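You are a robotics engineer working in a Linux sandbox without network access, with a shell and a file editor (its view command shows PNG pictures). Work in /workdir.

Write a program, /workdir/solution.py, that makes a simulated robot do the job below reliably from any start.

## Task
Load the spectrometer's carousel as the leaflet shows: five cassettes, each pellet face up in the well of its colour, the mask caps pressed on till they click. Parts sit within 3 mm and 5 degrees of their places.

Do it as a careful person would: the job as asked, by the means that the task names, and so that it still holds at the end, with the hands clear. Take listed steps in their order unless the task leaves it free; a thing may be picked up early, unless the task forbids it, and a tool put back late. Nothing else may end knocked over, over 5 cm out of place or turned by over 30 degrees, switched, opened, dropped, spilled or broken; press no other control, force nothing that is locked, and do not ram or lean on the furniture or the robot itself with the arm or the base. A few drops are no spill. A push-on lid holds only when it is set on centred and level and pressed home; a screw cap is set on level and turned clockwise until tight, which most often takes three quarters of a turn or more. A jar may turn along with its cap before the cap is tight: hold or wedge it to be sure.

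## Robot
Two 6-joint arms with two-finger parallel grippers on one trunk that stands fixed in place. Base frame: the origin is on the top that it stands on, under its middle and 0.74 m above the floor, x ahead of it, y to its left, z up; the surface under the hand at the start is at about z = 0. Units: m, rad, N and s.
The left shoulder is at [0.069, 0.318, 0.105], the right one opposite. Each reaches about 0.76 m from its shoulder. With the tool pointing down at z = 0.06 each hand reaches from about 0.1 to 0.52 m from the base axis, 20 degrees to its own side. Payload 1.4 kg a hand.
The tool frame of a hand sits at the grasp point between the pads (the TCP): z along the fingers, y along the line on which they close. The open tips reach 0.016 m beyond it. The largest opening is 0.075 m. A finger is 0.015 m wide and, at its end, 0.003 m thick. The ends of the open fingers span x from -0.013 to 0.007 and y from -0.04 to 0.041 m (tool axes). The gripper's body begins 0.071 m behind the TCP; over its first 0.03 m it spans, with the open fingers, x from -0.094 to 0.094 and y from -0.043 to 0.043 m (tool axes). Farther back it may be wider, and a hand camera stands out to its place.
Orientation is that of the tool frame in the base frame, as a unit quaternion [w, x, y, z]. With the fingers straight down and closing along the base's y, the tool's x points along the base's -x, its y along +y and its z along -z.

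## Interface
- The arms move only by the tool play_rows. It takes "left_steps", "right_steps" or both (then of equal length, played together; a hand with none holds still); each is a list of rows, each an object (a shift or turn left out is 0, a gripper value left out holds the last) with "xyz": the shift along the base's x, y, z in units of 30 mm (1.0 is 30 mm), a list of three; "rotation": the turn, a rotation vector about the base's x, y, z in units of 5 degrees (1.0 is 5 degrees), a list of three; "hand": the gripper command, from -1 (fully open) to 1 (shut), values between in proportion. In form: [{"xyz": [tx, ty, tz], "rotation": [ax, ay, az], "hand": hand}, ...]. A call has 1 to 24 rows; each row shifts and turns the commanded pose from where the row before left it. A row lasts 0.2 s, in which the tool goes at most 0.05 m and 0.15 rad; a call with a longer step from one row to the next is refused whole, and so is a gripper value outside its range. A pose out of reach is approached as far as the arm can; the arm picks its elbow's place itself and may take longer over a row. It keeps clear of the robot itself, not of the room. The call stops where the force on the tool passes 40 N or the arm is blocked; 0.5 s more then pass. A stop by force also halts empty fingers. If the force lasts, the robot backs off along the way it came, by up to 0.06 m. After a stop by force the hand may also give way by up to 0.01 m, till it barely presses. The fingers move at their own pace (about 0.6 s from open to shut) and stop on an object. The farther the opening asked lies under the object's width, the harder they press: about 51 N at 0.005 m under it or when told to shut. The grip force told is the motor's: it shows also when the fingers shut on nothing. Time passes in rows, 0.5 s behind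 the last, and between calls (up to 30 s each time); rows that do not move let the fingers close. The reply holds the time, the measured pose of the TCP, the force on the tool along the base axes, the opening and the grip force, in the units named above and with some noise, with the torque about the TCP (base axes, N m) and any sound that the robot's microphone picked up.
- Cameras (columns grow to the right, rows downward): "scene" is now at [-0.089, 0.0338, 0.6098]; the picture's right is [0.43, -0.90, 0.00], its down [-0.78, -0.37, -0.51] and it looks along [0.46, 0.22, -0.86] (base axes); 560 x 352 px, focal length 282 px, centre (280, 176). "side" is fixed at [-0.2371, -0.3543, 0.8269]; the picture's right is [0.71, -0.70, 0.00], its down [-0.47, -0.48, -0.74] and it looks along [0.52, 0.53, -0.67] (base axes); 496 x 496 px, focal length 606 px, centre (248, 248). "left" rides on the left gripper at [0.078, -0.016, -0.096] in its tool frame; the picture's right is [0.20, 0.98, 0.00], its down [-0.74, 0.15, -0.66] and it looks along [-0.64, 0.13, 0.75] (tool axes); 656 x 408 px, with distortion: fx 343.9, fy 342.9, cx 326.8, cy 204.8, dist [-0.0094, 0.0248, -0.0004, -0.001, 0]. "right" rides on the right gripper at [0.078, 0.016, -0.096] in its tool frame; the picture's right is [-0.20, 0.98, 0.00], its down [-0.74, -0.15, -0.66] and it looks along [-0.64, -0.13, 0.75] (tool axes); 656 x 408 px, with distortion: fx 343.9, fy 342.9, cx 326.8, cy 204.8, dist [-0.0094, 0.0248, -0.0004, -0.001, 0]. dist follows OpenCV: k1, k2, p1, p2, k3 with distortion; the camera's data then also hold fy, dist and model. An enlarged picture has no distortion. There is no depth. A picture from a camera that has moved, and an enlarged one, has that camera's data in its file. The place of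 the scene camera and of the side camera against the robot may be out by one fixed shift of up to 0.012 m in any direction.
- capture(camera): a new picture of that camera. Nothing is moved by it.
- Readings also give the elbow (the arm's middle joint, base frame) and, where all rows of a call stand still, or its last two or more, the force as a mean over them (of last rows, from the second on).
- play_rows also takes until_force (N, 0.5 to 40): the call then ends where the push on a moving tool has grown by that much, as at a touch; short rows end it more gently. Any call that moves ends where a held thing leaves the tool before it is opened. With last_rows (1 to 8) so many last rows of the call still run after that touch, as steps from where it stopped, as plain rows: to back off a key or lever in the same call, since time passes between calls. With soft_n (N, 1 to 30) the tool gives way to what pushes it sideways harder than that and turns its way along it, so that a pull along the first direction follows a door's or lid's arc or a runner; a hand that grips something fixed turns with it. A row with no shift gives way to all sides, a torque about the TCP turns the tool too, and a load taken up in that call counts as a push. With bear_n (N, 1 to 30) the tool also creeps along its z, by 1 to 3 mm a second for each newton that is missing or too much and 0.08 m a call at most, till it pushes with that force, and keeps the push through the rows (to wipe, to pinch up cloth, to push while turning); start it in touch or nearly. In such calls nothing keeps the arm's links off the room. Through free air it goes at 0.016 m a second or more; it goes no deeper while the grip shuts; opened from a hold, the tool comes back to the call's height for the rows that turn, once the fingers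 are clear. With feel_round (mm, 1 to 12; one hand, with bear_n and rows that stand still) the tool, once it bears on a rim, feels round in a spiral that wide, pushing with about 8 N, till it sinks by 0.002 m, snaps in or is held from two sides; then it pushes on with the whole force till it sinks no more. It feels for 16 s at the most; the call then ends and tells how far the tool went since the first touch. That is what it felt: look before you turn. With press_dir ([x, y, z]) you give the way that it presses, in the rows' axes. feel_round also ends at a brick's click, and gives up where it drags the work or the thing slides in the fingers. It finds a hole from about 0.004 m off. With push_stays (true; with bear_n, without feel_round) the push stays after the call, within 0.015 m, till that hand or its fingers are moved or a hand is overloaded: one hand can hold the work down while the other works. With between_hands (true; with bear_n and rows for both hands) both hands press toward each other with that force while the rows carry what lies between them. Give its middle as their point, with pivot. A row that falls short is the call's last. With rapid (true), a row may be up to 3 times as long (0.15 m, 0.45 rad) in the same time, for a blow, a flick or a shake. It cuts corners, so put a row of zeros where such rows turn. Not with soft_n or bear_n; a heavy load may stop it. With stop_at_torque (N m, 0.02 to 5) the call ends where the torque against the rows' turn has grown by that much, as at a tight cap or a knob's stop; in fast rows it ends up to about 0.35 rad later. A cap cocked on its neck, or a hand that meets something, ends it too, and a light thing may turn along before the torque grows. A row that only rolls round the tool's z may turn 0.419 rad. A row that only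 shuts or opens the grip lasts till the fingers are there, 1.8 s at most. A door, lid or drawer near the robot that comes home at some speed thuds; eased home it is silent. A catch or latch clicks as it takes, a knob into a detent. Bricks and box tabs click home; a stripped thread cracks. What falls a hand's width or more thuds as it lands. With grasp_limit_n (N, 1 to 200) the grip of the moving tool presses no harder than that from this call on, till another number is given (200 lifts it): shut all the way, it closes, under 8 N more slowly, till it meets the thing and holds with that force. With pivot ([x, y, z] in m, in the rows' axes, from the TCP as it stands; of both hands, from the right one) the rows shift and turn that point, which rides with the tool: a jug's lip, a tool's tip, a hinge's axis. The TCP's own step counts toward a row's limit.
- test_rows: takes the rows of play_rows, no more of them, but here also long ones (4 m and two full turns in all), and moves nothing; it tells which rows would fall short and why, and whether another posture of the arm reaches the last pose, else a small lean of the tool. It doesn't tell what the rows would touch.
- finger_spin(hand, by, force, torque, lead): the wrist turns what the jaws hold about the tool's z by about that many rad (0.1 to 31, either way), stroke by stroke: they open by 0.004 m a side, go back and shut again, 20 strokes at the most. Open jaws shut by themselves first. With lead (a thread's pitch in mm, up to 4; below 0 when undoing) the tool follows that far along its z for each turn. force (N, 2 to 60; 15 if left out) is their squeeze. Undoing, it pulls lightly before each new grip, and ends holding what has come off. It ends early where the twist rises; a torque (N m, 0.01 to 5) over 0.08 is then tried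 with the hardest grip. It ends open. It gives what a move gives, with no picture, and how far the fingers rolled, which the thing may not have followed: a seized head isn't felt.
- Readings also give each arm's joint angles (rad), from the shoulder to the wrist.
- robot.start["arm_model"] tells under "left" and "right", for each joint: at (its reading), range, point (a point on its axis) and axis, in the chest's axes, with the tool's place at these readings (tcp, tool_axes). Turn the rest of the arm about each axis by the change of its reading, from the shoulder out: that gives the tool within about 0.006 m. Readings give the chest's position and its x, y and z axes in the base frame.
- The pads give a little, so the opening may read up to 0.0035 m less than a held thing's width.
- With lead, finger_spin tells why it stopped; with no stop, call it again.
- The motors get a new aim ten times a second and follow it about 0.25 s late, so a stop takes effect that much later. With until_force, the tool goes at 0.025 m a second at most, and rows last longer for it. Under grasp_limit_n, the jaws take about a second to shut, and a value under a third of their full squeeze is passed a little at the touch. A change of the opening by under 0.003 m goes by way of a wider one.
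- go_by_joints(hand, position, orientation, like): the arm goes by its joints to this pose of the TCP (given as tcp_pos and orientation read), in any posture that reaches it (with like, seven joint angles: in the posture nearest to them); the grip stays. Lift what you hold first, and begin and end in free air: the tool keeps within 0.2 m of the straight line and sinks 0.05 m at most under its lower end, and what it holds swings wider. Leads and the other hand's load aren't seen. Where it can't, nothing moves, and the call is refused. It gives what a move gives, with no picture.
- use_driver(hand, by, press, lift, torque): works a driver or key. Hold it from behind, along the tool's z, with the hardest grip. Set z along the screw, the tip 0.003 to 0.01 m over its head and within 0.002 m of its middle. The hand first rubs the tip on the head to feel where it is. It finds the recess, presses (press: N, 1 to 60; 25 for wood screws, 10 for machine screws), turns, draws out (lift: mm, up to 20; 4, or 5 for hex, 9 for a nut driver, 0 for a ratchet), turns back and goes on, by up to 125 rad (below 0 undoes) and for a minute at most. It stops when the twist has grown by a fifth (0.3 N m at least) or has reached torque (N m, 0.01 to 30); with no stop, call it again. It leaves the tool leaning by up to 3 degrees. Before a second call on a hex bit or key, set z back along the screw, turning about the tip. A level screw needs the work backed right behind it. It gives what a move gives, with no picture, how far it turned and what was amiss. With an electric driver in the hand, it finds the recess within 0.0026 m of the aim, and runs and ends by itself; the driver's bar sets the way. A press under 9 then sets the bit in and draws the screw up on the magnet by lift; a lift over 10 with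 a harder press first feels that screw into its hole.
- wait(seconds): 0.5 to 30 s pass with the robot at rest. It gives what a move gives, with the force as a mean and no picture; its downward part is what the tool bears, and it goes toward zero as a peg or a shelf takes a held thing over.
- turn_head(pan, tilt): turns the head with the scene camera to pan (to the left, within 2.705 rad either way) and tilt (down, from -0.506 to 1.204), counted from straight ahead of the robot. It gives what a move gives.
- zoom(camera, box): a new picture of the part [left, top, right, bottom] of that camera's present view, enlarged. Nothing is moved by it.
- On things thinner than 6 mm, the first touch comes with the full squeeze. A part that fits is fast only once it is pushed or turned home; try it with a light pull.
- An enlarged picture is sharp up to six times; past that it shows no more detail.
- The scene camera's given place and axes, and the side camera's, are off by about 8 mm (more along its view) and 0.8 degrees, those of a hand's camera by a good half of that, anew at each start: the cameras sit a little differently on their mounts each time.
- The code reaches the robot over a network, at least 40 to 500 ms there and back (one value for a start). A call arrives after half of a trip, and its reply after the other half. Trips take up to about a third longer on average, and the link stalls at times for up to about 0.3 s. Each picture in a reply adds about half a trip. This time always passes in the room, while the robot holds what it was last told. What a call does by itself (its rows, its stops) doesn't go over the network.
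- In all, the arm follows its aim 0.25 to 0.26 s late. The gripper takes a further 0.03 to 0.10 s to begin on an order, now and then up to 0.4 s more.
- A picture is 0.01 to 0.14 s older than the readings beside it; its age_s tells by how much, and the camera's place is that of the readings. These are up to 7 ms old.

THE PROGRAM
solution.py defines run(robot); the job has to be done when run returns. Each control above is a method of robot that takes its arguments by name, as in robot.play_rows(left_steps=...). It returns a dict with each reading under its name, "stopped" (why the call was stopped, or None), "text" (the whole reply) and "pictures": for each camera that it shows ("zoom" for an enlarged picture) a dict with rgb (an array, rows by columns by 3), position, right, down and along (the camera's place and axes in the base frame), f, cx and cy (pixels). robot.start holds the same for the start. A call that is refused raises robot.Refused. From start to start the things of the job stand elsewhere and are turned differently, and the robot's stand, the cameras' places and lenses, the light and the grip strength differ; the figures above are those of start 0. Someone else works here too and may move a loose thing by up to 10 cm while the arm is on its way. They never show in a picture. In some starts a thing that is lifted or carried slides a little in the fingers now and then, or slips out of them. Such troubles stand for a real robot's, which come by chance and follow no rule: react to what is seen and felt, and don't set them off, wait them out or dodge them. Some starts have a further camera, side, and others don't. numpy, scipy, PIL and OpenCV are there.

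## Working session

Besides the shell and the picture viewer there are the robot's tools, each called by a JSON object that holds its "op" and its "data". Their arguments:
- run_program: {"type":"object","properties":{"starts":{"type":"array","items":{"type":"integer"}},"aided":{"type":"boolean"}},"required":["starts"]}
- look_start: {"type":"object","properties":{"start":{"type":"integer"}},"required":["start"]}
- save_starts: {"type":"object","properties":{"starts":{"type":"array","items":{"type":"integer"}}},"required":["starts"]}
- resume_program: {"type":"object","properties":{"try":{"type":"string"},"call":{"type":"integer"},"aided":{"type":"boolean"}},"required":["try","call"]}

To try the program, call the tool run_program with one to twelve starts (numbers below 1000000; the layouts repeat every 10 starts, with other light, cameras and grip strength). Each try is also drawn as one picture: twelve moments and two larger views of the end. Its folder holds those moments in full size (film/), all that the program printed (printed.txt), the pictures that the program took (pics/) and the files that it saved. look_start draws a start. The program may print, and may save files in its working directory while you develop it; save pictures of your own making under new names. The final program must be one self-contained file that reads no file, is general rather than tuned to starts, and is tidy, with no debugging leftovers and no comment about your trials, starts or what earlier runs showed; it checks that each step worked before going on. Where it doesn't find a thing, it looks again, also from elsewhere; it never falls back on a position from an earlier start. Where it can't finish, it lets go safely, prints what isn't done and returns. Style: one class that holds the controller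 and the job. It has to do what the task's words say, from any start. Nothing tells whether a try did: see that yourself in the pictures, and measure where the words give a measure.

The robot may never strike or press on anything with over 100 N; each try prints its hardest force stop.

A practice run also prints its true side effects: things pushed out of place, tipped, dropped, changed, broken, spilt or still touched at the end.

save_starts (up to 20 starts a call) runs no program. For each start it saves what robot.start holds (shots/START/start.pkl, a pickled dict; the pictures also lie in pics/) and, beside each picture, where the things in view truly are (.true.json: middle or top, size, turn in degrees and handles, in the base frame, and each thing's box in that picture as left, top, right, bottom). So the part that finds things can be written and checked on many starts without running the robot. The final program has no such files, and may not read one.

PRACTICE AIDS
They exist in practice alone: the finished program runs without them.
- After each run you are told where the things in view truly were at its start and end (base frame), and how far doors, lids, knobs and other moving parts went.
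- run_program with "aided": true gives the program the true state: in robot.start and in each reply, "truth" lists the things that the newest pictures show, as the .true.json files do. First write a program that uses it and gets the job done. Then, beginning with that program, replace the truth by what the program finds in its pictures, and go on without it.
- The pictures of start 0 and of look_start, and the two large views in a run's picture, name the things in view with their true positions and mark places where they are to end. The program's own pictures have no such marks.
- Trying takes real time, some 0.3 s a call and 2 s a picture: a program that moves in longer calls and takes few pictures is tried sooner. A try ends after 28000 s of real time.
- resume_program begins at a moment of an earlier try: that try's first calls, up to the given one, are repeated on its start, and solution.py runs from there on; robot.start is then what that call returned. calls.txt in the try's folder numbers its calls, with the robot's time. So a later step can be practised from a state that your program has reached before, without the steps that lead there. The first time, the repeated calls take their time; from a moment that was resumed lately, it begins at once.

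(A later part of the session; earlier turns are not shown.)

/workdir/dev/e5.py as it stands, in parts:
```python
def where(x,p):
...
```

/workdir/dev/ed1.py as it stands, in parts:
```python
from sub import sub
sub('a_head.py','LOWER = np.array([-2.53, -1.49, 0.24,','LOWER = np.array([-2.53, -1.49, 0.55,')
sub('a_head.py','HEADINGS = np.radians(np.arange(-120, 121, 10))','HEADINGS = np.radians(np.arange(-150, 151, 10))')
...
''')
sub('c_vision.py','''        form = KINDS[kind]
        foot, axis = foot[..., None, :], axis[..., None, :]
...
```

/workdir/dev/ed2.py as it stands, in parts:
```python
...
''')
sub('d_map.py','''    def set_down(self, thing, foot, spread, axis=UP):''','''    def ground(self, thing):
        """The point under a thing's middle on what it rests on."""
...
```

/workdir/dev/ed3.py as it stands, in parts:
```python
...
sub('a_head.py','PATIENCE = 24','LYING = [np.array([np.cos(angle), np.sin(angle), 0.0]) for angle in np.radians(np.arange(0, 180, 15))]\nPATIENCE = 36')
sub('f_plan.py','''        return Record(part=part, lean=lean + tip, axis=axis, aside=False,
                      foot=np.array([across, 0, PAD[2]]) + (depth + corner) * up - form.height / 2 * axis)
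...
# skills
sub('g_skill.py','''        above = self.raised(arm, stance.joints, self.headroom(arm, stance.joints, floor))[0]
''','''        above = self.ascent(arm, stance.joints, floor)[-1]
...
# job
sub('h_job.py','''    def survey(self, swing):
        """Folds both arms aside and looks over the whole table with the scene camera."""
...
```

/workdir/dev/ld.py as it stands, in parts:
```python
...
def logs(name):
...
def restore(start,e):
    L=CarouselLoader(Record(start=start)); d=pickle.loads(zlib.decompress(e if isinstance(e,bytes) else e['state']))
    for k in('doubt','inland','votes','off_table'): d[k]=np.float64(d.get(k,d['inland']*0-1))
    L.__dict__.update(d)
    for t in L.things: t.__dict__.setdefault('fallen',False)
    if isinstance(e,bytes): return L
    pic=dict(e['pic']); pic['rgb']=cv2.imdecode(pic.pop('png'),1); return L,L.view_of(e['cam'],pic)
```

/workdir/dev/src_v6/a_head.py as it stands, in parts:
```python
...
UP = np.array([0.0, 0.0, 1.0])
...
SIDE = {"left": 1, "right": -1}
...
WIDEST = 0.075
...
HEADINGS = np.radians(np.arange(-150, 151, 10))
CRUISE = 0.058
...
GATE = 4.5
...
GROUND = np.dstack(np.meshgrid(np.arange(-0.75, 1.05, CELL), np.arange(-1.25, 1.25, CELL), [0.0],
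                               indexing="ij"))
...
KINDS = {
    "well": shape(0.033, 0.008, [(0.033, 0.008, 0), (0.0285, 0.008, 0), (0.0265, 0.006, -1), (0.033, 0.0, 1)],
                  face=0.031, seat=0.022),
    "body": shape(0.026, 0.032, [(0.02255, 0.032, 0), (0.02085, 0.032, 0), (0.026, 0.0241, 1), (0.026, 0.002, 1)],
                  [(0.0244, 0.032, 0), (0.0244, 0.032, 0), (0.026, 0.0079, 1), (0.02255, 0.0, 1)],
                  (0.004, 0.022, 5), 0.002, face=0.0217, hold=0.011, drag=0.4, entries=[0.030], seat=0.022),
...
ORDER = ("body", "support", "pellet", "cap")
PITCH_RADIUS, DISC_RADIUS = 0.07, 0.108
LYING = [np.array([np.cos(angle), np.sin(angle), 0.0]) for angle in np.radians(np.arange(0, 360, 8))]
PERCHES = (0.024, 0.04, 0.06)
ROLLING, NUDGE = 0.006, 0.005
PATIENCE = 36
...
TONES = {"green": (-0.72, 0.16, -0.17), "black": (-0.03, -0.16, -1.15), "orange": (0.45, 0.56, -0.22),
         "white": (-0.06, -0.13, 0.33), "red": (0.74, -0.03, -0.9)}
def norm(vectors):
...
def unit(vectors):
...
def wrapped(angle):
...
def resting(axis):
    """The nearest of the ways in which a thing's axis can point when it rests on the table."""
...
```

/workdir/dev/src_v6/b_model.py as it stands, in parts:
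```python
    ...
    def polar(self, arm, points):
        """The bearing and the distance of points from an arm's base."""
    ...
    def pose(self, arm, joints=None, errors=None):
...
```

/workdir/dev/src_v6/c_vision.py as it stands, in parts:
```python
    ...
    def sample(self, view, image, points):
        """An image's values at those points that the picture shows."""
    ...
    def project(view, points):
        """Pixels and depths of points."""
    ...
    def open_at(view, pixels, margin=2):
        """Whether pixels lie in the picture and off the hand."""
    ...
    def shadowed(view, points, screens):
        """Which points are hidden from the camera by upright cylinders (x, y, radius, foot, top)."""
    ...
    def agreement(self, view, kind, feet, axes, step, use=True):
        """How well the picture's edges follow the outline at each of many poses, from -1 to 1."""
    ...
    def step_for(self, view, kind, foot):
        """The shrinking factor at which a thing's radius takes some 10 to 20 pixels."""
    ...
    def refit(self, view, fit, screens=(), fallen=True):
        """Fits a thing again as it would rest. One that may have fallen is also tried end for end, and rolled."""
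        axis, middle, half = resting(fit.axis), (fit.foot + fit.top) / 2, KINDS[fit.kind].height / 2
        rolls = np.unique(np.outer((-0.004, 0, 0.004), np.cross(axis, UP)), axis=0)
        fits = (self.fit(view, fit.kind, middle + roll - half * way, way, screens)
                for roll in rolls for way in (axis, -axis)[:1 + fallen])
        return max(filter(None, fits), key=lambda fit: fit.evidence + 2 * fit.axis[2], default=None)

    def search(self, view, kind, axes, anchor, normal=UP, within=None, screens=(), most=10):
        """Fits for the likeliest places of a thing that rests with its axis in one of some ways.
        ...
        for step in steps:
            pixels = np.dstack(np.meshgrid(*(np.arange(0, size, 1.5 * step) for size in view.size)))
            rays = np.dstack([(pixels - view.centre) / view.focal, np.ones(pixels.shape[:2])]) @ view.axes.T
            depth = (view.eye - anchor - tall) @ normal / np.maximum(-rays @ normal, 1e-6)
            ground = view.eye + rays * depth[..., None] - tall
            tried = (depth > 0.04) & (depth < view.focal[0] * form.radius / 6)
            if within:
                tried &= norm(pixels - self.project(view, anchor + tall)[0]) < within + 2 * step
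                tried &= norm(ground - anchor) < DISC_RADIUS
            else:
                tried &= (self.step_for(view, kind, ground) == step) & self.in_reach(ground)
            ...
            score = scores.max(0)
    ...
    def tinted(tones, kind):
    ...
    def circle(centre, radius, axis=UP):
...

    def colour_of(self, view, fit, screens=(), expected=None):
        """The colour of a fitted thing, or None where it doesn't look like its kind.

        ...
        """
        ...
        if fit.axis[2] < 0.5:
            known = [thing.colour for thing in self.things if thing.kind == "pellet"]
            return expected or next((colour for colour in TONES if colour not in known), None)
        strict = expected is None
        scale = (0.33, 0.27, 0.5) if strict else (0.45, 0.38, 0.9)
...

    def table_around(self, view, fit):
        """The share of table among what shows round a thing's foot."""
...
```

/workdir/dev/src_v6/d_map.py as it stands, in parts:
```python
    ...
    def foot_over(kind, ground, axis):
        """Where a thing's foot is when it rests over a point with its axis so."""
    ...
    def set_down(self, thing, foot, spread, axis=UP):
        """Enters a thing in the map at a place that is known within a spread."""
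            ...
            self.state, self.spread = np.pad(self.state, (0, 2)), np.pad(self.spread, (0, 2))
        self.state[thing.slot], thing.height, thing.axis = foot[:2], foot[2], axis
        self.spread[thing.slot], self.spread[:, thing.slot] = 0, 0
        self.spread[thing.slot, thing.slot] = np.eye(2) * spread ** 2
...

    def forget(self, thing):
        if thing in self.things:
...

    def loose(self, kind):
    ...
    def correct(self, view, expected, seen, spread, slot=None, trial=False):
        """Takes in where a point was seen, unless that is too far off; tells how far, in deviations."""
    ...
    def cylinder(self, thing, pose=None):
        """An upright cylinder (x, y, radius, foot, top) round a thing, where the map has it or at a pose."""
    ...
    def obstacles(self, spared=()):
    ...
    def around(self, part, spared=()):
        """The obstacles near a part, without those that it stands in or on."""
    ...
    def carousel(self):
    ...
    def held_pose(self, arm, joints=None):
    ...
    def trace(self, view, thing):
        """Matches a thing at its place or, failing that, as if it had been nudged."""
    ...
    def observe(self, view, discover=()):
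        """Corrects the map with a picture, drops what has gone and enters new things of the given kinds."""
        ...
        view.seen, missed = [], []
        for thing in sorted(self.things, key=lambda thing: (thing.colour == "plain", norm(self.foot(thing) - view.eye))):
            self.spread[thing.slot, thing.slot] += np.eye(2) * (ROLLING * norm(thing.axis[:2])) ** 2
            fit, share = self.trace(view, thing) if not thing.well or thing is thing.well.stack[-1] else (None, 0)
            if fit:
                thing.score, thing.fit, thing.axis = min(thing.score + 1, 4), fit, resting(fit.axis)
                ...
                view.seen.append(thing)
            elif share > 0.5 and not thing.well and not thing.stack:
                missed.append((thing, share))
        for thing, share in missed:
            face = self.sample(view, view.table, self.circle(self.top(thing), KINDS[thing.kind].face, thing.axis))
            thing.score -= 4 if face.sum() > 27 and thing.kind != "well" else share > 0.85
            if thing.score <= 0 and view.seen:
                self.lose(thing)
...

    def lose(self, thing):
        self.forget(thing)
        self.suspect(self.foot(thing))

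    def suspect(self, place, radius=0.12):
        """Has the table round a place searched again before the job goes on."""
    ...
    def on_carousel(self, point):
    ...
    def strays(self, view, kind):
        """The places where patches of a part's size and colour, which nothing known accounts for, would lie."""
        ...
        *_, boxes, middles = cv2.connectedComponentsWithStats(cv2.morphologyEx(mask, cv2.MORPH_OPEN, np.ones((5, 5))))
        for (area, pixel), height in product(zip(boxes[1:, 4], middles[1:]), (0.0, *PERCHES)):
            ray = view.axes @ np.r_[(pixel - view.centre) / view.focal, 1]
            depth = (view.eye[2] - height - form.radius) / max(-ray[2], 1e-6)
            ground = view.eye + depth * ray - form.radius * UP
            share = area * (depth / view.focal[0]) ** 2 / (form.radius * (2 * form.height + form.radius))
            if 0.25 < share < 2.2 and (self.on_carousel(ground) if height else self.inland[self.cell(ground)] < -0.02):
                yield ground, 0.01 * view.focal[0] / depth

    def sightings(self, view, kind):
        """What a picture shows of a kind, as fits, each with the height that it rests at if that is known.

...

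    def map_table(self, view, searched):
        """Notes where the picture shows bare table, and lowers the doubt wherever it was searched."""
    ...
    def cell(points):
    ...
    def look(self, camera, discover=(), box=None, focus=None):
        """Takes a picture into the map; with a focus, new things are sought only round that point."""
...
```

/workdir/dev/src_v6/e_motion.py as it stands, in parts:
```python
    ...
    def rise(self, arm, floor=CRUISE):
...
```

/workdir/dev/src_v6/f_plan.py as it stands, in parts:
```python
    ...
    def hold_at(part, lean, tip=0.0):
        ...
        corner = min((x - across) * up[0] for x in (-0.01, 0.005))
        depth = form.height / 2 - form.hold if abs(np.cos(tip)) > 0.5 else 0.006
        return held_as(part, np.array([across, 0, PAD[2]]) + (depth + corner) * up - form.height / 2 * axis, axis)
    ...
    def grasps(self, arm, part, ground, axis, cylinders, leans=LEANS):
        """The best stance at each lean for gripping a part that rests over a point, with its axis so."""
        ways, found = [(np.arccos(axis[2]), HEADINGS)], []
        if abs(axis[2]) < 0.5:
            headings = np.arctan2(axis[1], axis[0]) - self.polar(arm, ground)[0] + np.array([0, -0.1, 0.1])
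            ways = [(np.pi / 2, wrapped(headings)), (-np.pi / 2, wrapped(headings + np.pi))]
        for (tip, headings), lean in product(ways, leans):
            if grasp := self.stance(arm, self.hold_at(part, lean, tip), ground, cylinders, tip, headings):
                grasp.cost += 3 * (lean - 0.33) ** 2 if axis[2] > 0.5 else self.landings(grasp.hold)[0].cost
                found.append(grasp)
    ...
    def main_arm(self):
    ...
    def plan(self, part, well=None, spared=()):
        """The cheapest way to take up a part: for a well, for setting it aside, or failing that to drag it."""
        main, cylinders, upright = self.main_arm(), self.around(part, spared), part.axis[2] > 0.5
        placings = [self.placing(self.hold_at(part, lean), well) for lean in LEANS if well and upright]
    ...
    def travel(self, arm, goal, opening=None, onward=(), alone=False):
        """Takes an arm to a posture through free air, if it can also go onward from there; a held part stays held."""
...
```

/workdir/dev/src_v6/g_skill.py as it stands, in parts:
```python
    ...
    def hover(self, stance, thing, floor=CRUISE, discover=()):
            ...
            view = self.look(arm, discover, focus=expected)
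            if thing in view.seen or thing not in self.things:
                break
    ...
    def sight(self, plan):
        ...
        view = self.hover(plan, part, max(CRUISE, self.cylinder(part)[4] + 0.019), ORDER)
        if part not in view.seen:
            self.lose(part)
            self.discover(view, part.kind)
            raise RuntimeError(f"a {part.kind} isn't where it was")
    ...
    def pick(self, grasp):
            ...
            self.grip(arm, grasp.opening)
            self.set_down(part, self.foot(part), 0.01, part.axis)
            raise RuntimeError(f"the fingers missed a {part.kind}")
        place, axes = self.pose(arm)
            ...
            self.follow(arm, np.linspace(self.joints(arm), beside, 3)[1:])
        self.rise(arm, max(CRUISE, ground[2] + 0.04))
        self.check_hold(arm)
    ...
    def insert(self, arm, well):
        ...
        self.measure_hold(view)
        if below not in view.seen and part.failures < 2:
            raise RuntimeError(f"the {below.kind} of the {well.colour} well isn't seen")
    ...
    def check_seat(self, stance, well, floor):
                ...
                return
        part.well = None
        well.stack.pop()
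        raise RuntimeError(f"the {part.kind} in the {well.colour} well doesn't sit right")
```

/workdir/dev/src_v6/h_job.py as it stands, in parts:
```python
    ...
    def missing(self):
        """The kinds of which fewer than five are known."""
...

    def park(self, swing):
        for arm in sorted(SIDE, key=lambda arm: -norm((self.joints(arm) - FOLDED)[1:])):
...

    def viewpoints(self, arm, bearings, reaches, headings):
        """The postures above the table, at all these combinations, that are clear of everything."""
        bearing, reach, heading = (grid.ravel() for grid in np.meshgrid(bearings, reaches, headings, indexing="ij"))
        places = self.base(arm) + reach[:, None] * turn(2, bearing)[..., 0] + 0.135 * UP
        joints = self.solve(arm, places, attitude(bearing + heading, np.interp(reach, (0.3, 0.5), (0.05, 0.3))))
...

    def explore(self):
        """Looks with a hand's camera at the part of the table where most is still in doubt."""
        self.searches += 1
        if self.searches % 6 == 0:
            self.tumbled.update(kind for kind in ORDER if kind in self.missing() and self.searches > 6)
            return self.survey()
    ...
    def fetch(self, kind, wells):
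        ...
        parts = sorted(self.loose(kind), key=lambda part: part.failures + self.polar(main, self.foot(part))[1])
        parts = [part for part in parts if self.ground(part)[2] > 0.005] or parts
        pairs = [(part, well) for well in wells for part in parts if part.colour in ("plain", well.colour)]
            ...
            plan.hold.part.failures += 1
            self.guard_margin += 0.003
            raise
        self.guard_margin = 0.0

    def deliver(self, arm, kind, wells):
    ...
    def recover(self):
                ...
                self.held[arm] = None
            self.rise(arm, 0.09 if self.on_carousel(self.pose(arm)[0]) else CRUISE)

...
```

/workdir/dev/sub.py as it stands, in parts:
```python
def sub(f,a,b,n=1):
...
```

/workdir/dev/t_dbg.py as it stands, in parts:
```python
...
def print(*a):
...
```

```bash
cd /workdir/dev; export OMP_NUM_THREADS=1 OPENBLAS_NUM_THREADS=1; cat > ed4.py <<'E'
from sub import sub
# ---- head
sub('a_head.py','PERCHES = (0.024, 0.04, 0.06)\n','')
sub('a_head.py','PITCH_RADIUS, DISC_RADIUS = 0.07, 0.108','PITCH_RADIUS, DISC_RADIUS, HEAP_RADIUS = 0.07, 0.108, 0.14')
# ---- vision
sub('c_vision.py','''        rolls = np.unique(np.outer((-0.004, 0, 0.004), np.cross(axis, UP)), axis=0)
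        fits = (self.fit(view, fit.kind, middle + roll - half * way, way, screens)
                for roll in rolls for way in (axis, -axis)[:1 + fallen])
''','''        rolls, ways = np.unique(np.outer((-0.004, 0, 0.004), np.cross(axis, UP)), axis=0), (axis, -axis)[:1 + fallen]
        if fallen and fit.kind == "pellet":
            ways = [ways[int(self.face_votes(view, middle, axis, screens) < 0)]]
        fits = (self.fit(view, fit.kind, middle + roll - half * way, way, screens) for roll in rolls for way in ways)
''')
sub('c_vision.py','''                tried &= norm(ground - anchor) < DISC_RADIUS
''','''                tried &= norm(ground - anchor) < 0.1
''')
sub('c_vision.py','''    def colour_of(self,''','''    def spare_colours(self, place):
        """The colours of which no pellet is known to be anywhere but at a place."""
        taken = [thing.colour for thing in self.loose("pellet") + [part for part in self.things if part.well]
                 if norm(self.foot(thing) - place) > 0.025]
        return [colour for colour in TONES if colour not in taken]

    def face_votes(self, view, middle, axis, screens):
        """How many more points of a picture speak for a pellet's face lying along an axis than against it."""
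        nearer = np.sign((view.eye - middle) @ axis)
        points = self.circle(middle + 0.003 * nearer * axis, 0.011, axis)
        tones = self.sample(view, view.tone, points[~self.shadowed(view, points, screens)])
        wanted = np.reshape([TONES[colour] for colour in self.spare_colours(middle)], (-1, 1, 3))
        metal = (abs(tones - (-0.07, -0.2, -0.28)) < (0.12, 0.08, 0.43)).all(-1)
        return nearer * (2 * ((norm((tones - wanted) / (0.4, 0.33, 0.75)) < 1).any(0) & ~metal) - 1).sum()

    def colour_of(self,''')
sub('c_vision.py','''            known = [thing.colour for thing in self.things if thing.kind == "pellet"]
            return expected or next((colour for colour in TONES if colour not in known), None)
''','''            return expected or next(iter(self.spare_colours(fit.foot)), None)
''')
# ---- map
sub('d_map.py','''        self.state[thing.slot], thing.height, thing.axis = foot[:2], foot[2], axis
''','''        self.state[thing.slot], thing.height, thing.axis, thing.perched = foot[:2], foot[2], axis, False
''')
sub('d_map.py','''    def forget(self, thing):''','''    def new_thing(self, fit, colour, foot, spread, axis):
        thing = Record(slot=None, kind=fit.kind, colour=colour, well=None, score=1, fit=fit, stack=[],
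                       failures=0, jammed=False, fallen=fit.kind in self.tumbled)
        self.set_down(thing, foot, spread, axis)
        return thing

    def forget(self, thing):''')
sub('d_map.py','''        for thing in sorted(self.things, key=lambda thing: (thing.colour == "plain", norm(self.foot(thing) - view.eye))):
            self.spread[thing.slot, thing.slot] += np.eye(2) * (ROLLING * norm(thing.axis[:2])) ** 2
            fit, share = self.trace(view, thing) if not thing.well or thing is thing.well.stack[-1] else (None, 0)
''','''        tracked = [thing for thing in self.things if not thing.perched and (not thing.well or thing is thing.well.stack[-1])]
        for thing in sorted(tracked, key=lambda thing: (thing.colour == "plain", norm(self.foot(thing) - view.eye))):
            self.spread[thing.slot, thing.slot] += np.eye(2) * (ROLLING * norm(thing.axis[:2])) ** 2
            fit, share = self.trace(view, thing)
''')
sub('d_map.py','''            elif share > 0.5 and not thing.well and not thing.stack:
                missed.append((thing, share))
        for thing, share in missed:
            face = self.sample(view, view.table, self.circle(self.top(thing), KINDS[thing.kind].face, thing.axis))
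            thing.score -= 4 if face.sum() > 27 and thing.kind != "well" else share > 0.85
''','''            elif share > 0.5 and not thing.stack:
                missed.append((thing, share))
        for thing, share in missed:
            face = self.circle(self.top(thing), KINDS[thing.kind].face, thing.axis)
            if not thing.well:
                thing.score -= 4 if self.sample(view, view.table, face).sum() > 27 and thing.kind != "well" else share > 0.85
            elif thing.kind == "pellet" and self.tinted(self.sample(view, view.tone, face), "support").sum() > 30:
                thing.score = 0
''')
sub('d_map.py','''    def lose(self, thing):
        self.forget(thing)
''','''    def unseat(self, part):
        if part.well:
            part.well.stack.remove(part)
            part.well = None
            self.tumbled.add(part.kind)

    def lose(self, thing):
        self.unseat(thing)
        self.forget(thing)
''')
sub('d_map.py','''        for (area, pixel), height in product(zip(boxes[1:, 4], middles[1:]), (0.0, *PERCHES)):
''','''        for area, pixel in zip(boxes[1:, 4], middles[1:]):
''')
sub('d_map.py','(view.eye[2] - height - form.radius)','(view.eye[2] - form.radius)')
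sub('d_map.py','''(self.on_carousel(ground) if height else self.inland[self.cell(ground)] < -0.02)''','''self.inland[self.cell(ground)] < -0.02''')
s=open('src/d_map.py').read(); a=s.index('    def sightings('); b=s.index('    def map_table(')
s=s[:a]+'''    def sightings(self, view, kind, ground):
        """What a picture shows of a kind at the height of some ground; a part that has fallen may lie any way up."""
        fits = self.search(view, kind, [UP], ground)
        if kind in self.fallen_kinds():
            for place, within in self.strays(view, kind):
                if view.camera in SIDE:
                    fits += self.search(view, kind, LYING, place, within=within, most=3)
                else:
                    self.suspect(place, 0.03)
            if view.camera in SIDE:
                fits += self.search(view, kind, [-UP], ground)
        fits = (self.refit(view, fit, fallen=kind in self.tumbled) for fit in fits
                if fit.quality >= 0.5 and fit.shown >= 0.35 + 0.25 * abs(fit.axis[2]))
        return sorted(filter(None, fits), key=lambda fit: -fit.quality)

    def credible(self, view, fit):
        """Whether a fit is good enough for a new thing; the odder its pose, the more is asked of it."""
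        spare = fit.quality - (0.63 if fit.kind == "pellet" else 0.54)
        held = [self.cylinder(hold.part, self.held_pose(arm)) for arm, hold in self.held.items() if hold]
        if self.shadowed(view, fit.top[None], held).any():
            return False
        if fit.axis[2] < 0.5 and (spare < 0.08 or self.inland[self.cell((fit.foot + fit.top) / 2)] > -0.02):
            return False
        return spare > 0 and (fit.kind == "well" or abs(fit.axis[2]) < 0.5 or self.table_around(view, fit) > 0.25)

    def discover(self, view, kind):
        form, ground = KINDS[kind], (kind == "well") * KINDS["well"].seat * UP
        for fit in self.sightings(view, kind, ground):
            colour, axis = self.colour_of(view, fit), resting(fit.axis)
            if not colour or not self.credible(view, fit):
                continue
            level = self.foot_over(kind, ground, axis)[2] + form.height * axis[2]
            top = view.eye + (fit.top - view.eye) * (view.eye[2] - level) / (view.eye - fit.top)[2]
            middle = top - form.height / 2 * axis
            rivals = [thing for thing in self.things if thing.kind == kind and thing.colour == colour != "plain"
                      or norm((self.ground(thing) - middle)[:2]) < 0.8 * (form.radius + KINDS[thing.kind].radius)]
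            if any(thing.well or thing.stack or thing.score > 1 or thing.fit.quality > fit.quality - 0.05
                   for thing in rivals):
                continue
            thing, fit.screens = self.new_thing(fit, colour, top - form.height * axis, 0.1, axis), ()
            if self.correct(view, self.top(thing), fit.top, fit.spread, thing.slot) >= GATE:
                rivals = [thing]
            view.seen.append(thing)
            for rival in rivals:
                self.forget(rival)

    def perch(self, kind, middles, axes, cylinders):
        """For each of many poses, the height at which a part's middle is when it has come down on some cylinders."""
        form, (x, y, radius, _, top) = KINDS[kind], np.float32(cylinders).T
        rim, along = self.circle(0, form.radius, axes[:, None])[:, ::4], form.height / 2 * axes[:, None]
        shell = np.hstack([share * rim + end * along for share, end in ((1, -1), (1, 0), (1, 1), (0.5, -1), (0.5, 1))])
        east, north = np.float32(np.moveaxis(middles[:, None, :2] + shell[..., :2], -1, 0)[..., None])
        return ((top * ((east - x) ** 2 + (north - y) ** 2 < radius ** 2)).max(-1) - shell[..., 2]).max(-1)

    def tinted_in(self, views, kind, points, screens):
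        """Which points have a kind's colour in most of the pictures that show them."""
        votes = np.zeros(len(points))
        for view in views:
            shown = self.open_at(view, self.project(view, points)[0]) & ~self.shadowed(view, points, screens)
            tint = cv2.blur(np.float32((kind == "pellet" or self.tinted(view.tone, kind)) & ~view.table), (9, 9))
            votes[shown] += np.where(self.sample(view, tint, points[shown]) > 0.4, 1, -1)
        return votes > 0

    def rummage(self, views, kind):
        """The middles and axes, the best first, with which a part on or against the carousel fits several pictures.

        Random poses are laid on what is known to be there; the best of them are varied, less and less.
        """
        form, centre, random = KINDS[kind], self.carousel(), np.random.default_rng(self.searches)
        solid = [(*where, top) for *where, top in self.obstacles() if norm(where[:2] - centre[:2]) < 0.18 and top < 0.09]
        seats = [self.foot(well)[:2] for well in self.loose("well") if len(well.stack) == ORDER.index(kind)]
        hollow = [(*where, min(top, form.seat) if any(norm(where[:2] - seat) < 0.01 for seat in seats) else top)
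                  for *where, top in solid]

        def merit(middles, axes, blur):
            middles[:, 2] = middles[:, 2].clip(self.perch(kind, middles, axes, hollow) - 0.008,
                                               self.perch(kind, middles, axes, solid) + 0.002)
            return sum(self.agreement(view, kind, middles - form.height / 2 * axes, axes,
                                      min(8, blur * self.step_for(view, kind, centre + 0.03 * UP))) for view in views)

        middles = centre + random.uniform(-1, 1, (200000, 3)) * (HEAP_RADIUS, HEAP_RADIUS, 0.05) + 0.03 * UP
        middles = middles[norm((middles - centre)[:, :2]) < HEAP_RADIUS]
        middles = np.resize(middles[self.tinted_in(views, kind, middles, solid)], (20000, 3))
        axes = unit(random.normal(size=middles.shape))
        for blur, kept, stray in ((2, 500, 0.003), (2, 400, 0.002), (1, 250, 0.002), (1, 200, 0.0013),
                                  (1, 100, 0.001), (1, 50, 0.0005), (1, 6, 0.0)):
            order = np.argsort(-np.concatenate([merit(middles[k:k + 500], axes[k:k + 500], blur)
                                                for k in range(0, len(axes), 500)]))
            niches = np.rint(np.c_[middles / 0.012, axes * 2.5 * (stray > 0.001)][order])
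            best = order[np.sort(np.unique(niches, axis=0, return_index=True)[1])[:kept]]
            brood = np.tile(best, 4000 // kept if stray else 1)
            changes = random.normal(size=(2, len(brood), 3)) * stray * (np.arange(len(brood)) >= len(best))[:, None]
            middles, axes = middles[brood] + changes[0], unit(axes[brood] + changes[1] / form.radius)
            axes[len(best)::7] *= -1
        return zip(middles, axes)

    def discover_perched(self, views, kind):
        """Enters a part that lies anyhow on or against the carousel, if the pictures agree on it."""
        form, screens = KINDS[kind], [self.cylinder(thing) for thing in self.things]
        for middle, axis in self.rummage(views, kind):
            if kind == "pellet" and sum(self.face_votes(view, middle, axis, view.screens + screens) for view in views) < 0:
                axis = -axis
            foot, colour = middle - form.height / 2 * axis, self.spare_colours(middle)[0] if kind == "pellet" else "plain"
            fits = [(self.fit(view, kind, foot, axis, view.screens + screens), view) for view in views]
            fits = [fit for fit, view in fits if fit and norm((fit.foot + fit.top) / 2 - middle) < 0.006
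                    and self.colour_of(view, fit, view.screens + screens, colour) == colour]
            if sum(fit.shown * (fit.quality - 0.45) for fit in fits) > 0.15 and len(fits) > 1:
                self.new_thing(fits[0], colour, foot, 0.002, axis).perched = True
                return

'''+s[b:]
open('src/d_map.py','w').write(s)
# ---- plan
sub('f_plan.py','depth = form.height / 2 - form.hold if abs(np.cos(tip)) > 0.5 else 0.006','depth = form.height / 2 - form.hold if abs(np.cos(tip)) > 0.95 else 0.005')
sub('f_plan.py','''        ways, found = [(np.arccos(axis[2]), HEADINGS)], []
        if abs(axis[2]) < 0.5:
            headings = np.arctan2(axis[1], axis[0]) - self.polar(arm, ground)[0] + np.array([0, -0.1, 0.1])
            ways = [(np.pi / 2, wrapped(headings)), (-np.pi / 2, wrapped(headings + np.pi))]
''','''        ways, found = [(np.pi * (axis[2] < 0), HEADINGS)], []
        if norm(axis[:2]) > 0.15:
            headings = np.array([0, -0.05, 0.05, -0.1, 0.1]) * (1 + 0.5 * part.perched) / norm(axis[:2])
            headings += np.arctan2(axis[1], axis[0]) - self.polar(arm, ground)[0]
            ways = [(np.arccos(axis[2]), wrapped(headings)), (-np.arccos(axis[2]), wrapped(headings + np.pi))]
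''')
sub('f_plan.py','''** 2 if axis[2] > 0.5 else self.landings''','''** 2 if axis[2] == 1 else self.landings''')
sub('f_plan.py','''self.around(part, spared), part.axis[2] > 0.5''','''self.around(part, spared), part.axis[2] == 1''')
# ---- skill
sub('g_skill.py','''            if thing in view.seen or thing not in self.things:''','''            if thing in view.seen or thing not in self.things or thing.perched:''')
sub('g_skill.py','''        if part not in view.seen:
            self.lose(part)
            self.discover''','''        if part.perched:
            return np.zeros(3)
        if part not in view.seen:
            self.lose(part)
            self.discover''')
sub('g_skill.py','''            self.set_down(part, self.foot(part), 0.01, part.axis)
            raise RuntimeError(f"the fingers missed''','''            self.spread[part.slot, part.slot] += np.eye(2) * 0.01 ** 2
            raise RuntimeError(f"the fingers missed''')
sub('g_skill.py','''        self.rise(arm, max(CRUISE, ground[2] + 0.04))''','''        self.rise(arm, max(0.09, ground[2] + 0.02) if self.on_carousel(ground) else CRUISE)''')
sub('g_skill.py','''        if below not in view.seen and part.failures < 2:''','''        if below not in view.seen and (part.failures < 2 or below not in self.things):''')
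sub('g_skill.py','''        part.well = None
        well.stack.pop()
''','''        self.unseat(part)
''')
# ---- job
sub('h_job.py','''    def park(self''','''    def fallen_kinds(self):
        """The missing kinds of which a part may have come down anyhow."""
        return [kind for kind in self.missing() if kind in self.tumbled and "well" not in self.missing()]

    def park(self''')
sub('h_job.py','def viewpoints(self, arm, bearings, reaches, headings):','def viewpoints(self, arm, bearings, reaches, headings, height=0.135):')
sub('h_job.py','[..., 0] + 0.135 * UP','[..., 0] + height * UP')
sub('h_job.py','''    def explore(self):''','''    def overlook(self):
        """Looks down on the carousel from several sides for a part that has fallen on it."""
        arm, views = self.main_arm(), []
        bearing, reach = self.polar(arm, self.carousel())
        self.doubt[norm((GROUND - self.carousel())[..., :2]) < DISC_RADIUS] = 0
        for heading in np.linspace(-1.4, 1.4, 5) + 0.25 * np.sin(self.searches):
            reaches = reach + np.array([0.03 * np.cos(heading), -0.02, -0.06])
            for posture in self.viewpoints(arm, bearing + 0.08 * np.sin(heading), reaches, heading, 0.155)[:1]:
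                self.travel(arm, posture, WIDEST)
                views.append(self.look(arm, self.missing()))
                if not self.fallen_kinds():
                    return
        for kind in self.fallen_kinds() if views else ():
            self.discover_perched(views, kind)

    def explore(self):''')
sub('h_job.py','''        if self.searches % 6 == 0:
''','''        if self.fallen_kinds() and (self.searches % 6 == 5 or self.doubt[self.cell(self.carousel())] > 0.4):
            return self.overlook()
        if self.searches % 6 == 0:
''')
sub('h_job.py','''        parts = [part for part in parts if self.ground(part)[2] > 0.005] or parts''','''        parts = [part for part in parts if self.on_carousel(self.ground(part))] or parts''')
sub('h_job.py','''            self.guard_margin += 0.003
            raise''','''            self.guard_margin += 0.003
            if plan.hold.part.perched and not self.held[plan.arm]:
                self.lose(plan.hold.part)
            raise''')
sub('h_job.py','''self.rise(arm, 0.09 if self.on_carousel''','''self.rise(arm, 0.11 if self.on_carousel''')
sub('../ld.py',"t.__dict__.setdefault('fallen',False)","t.__dict__.setdefault('fallen',False); t.__dict__.setdefault('perched',False)")
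E
python3 ed4.py; cat > u5.py <<'E'
"""u5.py kind:run:views ...: discover_perched and the plan"""
from ld import *
for a in sys.argv[1:]:
    kind,run,ks=a.split(':'); start,E=logs(run); V=[]
    for k in map(int,ks.split(',')):
        L,v=restore(start,E[k-1]); L.observe(v); V.append(v)
    L.held=dict.fromkeys(SIDE); form=KINDS[kind]; t=time.time(); R=list(L.rummage(V,kind)); print(a,'%.1fs'%(time.time()-t)); L.rummage=lambda *a:R
    S=[L.cylinder(t) for t in L.things]; c=L.carousel()
    print('   truth',[(np.array(t['centre'])*1e3,t['tilt']) for t in E[k-1]['truth'] if t['name'].endswith(kind) and norm((t['centre']-c)[:2])<.15 and (t['tilt']>5 or abs(norm((t['centre']-c)[:2])-.07)>.014)])
    for m,a in R[:int(os.environ.get('M',3))]:
        F=[L.fit(v,kind,m-form.height/2*a,a,v.screens+S) for v in V]
        print('  ',m*1e3,'tilt %.0f az %.0f'%(np.degrees(np.arccos(a[2])),np.degrees(np.arctan2(a[1],a[0]))),' | '.join('q%.2f s%.2f d%.0f %s'%(f.quality,f.shown,norm((f.foot+f.top)/2-m)*1e3,(L.colour_of(v,f,v.screens+S) or '-')[0]) if f else '--' for f,v in zip(F,V)))
    L.discover_perched(V,kind); p=L.things[-1]
    if p.perched:
        t=time.time(); pl=L.plan(p,None); print('   FOUND',p.colour,L.ground(p)*1e3,np.round(p.axis*100),pl and '%s cost %.1f lean %.2f hold lean %.2f open %.0f'%(pl.arm,pl.cost,np.arccos(-L.pose(pl.arm,pl.joints)[1][2,2]),pl.hold.lean if pl.stroke is None else 9,pl.opening*1e3),'%.1fs'%(time.time()-t))
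E
(python3 u5.py cap:040_start89:88,108,116 cap:040_start89:88,89,108,120 pellet:031_start20:77,82,107 > /tmp/o1 &  python3 u5.py body:031_start23:27,42,44 body:031_start23:42,50,64 body:031_start23:44,64,80  > /tmp/o2; wait); cat /tmp/o1 /tmp/o2
```

```text
cap:040_start89:88,108,116 11.2s
   truth []
   [ 427.5 -223.1   53.6] tilt 74 az 24 q0.82 s0.27 d2 p | q0.74 s0.70 d1 p | q0.74 s0.83 d1 p
   [ 428.1 -222.8   54.1] tilt 107 az -156 q0.71 s0.27 d5 p | q0.72 s0.66 d2 p | q0.77 s0.85 d1 p
   [ 429.5 -221.7   51.6] tilt 107 az -156 q0.75 s0.27 d6 p | q0.72 s0.66 d4 p | q0.77 s0.85 d2 p
   FOUND plain [ 427.5 -223.1   23.1] [88. 39. 28.] right cost 14.8 lean 0.40 hold lean 1.69 open 62 0.1s
cap:040_start89:88,89,108,120 11.7s
   truth []
   [ 428.7 -222.9   53.3] tilt 71 az 25 q0.94 s0.17 d2 p | q0.88 s0.25 d6 p | q0.72 s0.70 d1 p | q0.51 s0.61 d1 p
   [ 428.  -223.6   54.1] tilt 70 az 24 q0.94 s0.17 d3 p | q0.85 s0.25 d7 p | q0.74 s0.70 d1 p | q0.54 s0.61 d2 p
   [ 428.3 -221.5   52.1] tilt 69 az 24 q0.94 s0.17 d2 p | q0.92 s0.25 d5 p | q0.72 s0.70 d3 p | q0.51 s0.61 d1 p
   FOUND plain [ 428.7 -222.9   22.5] [86. 40. 33.] None 0.1s
pellet:031_start20:77,82,107 7.5s
   truth [(array([328., 296.,  32.]), 180)]
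   [321.8 293.   30.4] tilt 176 az -16 q0.82 s0.86 d3 - | q0.94 s0.61 d2 - | q0.71 s0.84 d3 -
   [321.7 293.1  29.9] tilt 178 az -40 q0.70 s0.93 d3 - | q0.97 s0.61 d1 g | q0.77 s0.82 d3 -
   [322.4 294.   29.7] tilt 179 az -0 q0.83 s0.91 d4 - | q0.97 s0.58 d2 g | q0.87 s0.67 d3 -
body:031_start23:27,42,44 9.9s
   truth [(array([367., 305.,  61.]), 44)]
   [363.4 300.9  60.7] tilt 44 az -100 q0.67 s1.00 d2 p | q0.81 s0.93 d2 p | q0.74 s0.56 d1 p
   [366.  303.6  58.1] tilt 45 az -93 q0.55 s1.00 d4 p | q0.46 s0.93 d6 p | q0.68 s0.59 d2 p
   [365.9 298.   66.1] tilt 45 az -120 q0.35 s0.93 d3 p | q0.50 s0.97 d2 p | q0.49 s0.51 d7 p
   FOUND plain [363.4 300.9  31.1] [-12. -69.  71.] left cost 5.4 lean 0.80 hold lean 0.03 open 66 0.3s
body:031_start23:42,50,64 9.1s
   truth [(array([367., 305.,  61.]), 44)]
   [362.3 301.7  60.9] tilt 50 az -93 q0.49 s0.97 d2 p | q0.59 s0.82 d1 p | q0.63 s0.78 d6 p
   [366.1 302.1  60.7] tilt 50 az -100 q0.53 s0.92 d4 p | q0.73 s0.82 d6 p | q0.52 s0.81 d3 p
   [361.  306.3  58.3] tilt 143 az 80 q0.55 s0.92 d3 p | q0.41 s0.67 d4 p | q0.66 s0.77 d9 p
   FOUND plain [362.3 301.7  30.7] [ -4. -77.  64.] left cost 5.4 lean 0.70 hold lean -0.18 open 66 0.2s
body:031_start23:44,64,80 9.4s
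   truth [(array([367., 305.,  61.]), 44)]
   [365.3 301.3  61.8] tilt 53 az -107 q0.48 s0.58 d6 p | q0.57 s0.60 d1 p | q0.39 s0.91 d7 p
   [366.1 301.5  61.2] tilt 54 az -108 q0.32 s0.59 d5 p | q0.47 s0.60 d3 p | q0.43 s0.86 d5 p
   [358.1 293.9  64.9] tilt 47 az -111 q0.49 s0.54 d7 p | q0.34 s0.78 d1 p | q0.58 s0.88 d2 p
```

```bash
cd /workdir/dev; ls; wc -l src/*.py; cat build.sh
```

```text
ba.py
ba1.py
ba2.py
ba3.py
base0.py
base1.py
build.sh
calls.py
crop.py
dr.py
dv.py
dv2.py
e1.py
e2.py
e3.py
e4.py
e5.py
e6.py
ed1.py
ed2.py
ed3.py
ed4.py
f.sh
f1.py
f2.py
fin.py
hs.py
kin.py
km.py
lay.py
ld.py
mkres.py
mp.py
ms.py
o1.py
o10.py
o2.py
o3.py
o4.py
o5.py
o6.py
o7.py
o8.py
o9.py
plot.py
pv.py
r1.py
r2.py
rec.sh
s1.py
s2.py
s3.py
sh.py
sl.py
src
src_v1
src_v2
src_v3
src_v4
src_v5
src_v6
st.py
sub.py
t1.py
t_collect.py
t_dbg.py
t_e1.py
t_e2.py
t_e3.py
t_h1.py
t_h2.py
t_h3.py
t_p.py
t_scan.py
t_state.py
t_x.py
tb.py
tb2.py
tc.py
tf.py
tl.py
tm.py
to.py
tp.py
tq.py
tq2.py
tv.py
u1.py
u2.py
u3.py
u4.py
u5.py
ud.py
wl.py
x1.py
x2.py
x3.py
x4.py
y1.py
y2.py
y3.py
y4.py
y5.py
y6.py
   226 src/a_head.py
    91 src/b_model.py
   323 src/c_vision.py
   417 src/d_map.py
   137 src/e_motion.py
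   284 src/f_plan.py
   247 src/g_skill.py
   227 src/h_job.py
     4 src/z_run.py
  1956 total
#!/bin/sh
# build.sh [tail.py]: assembles solution.py; with a tail, a practice version
cd /workdir/dev; cat src/*.py "$@" > ../solution.py; python3 -m py_compile ../solution.py && wc -l ../solution.py; rm -rf ../__pycache__
```

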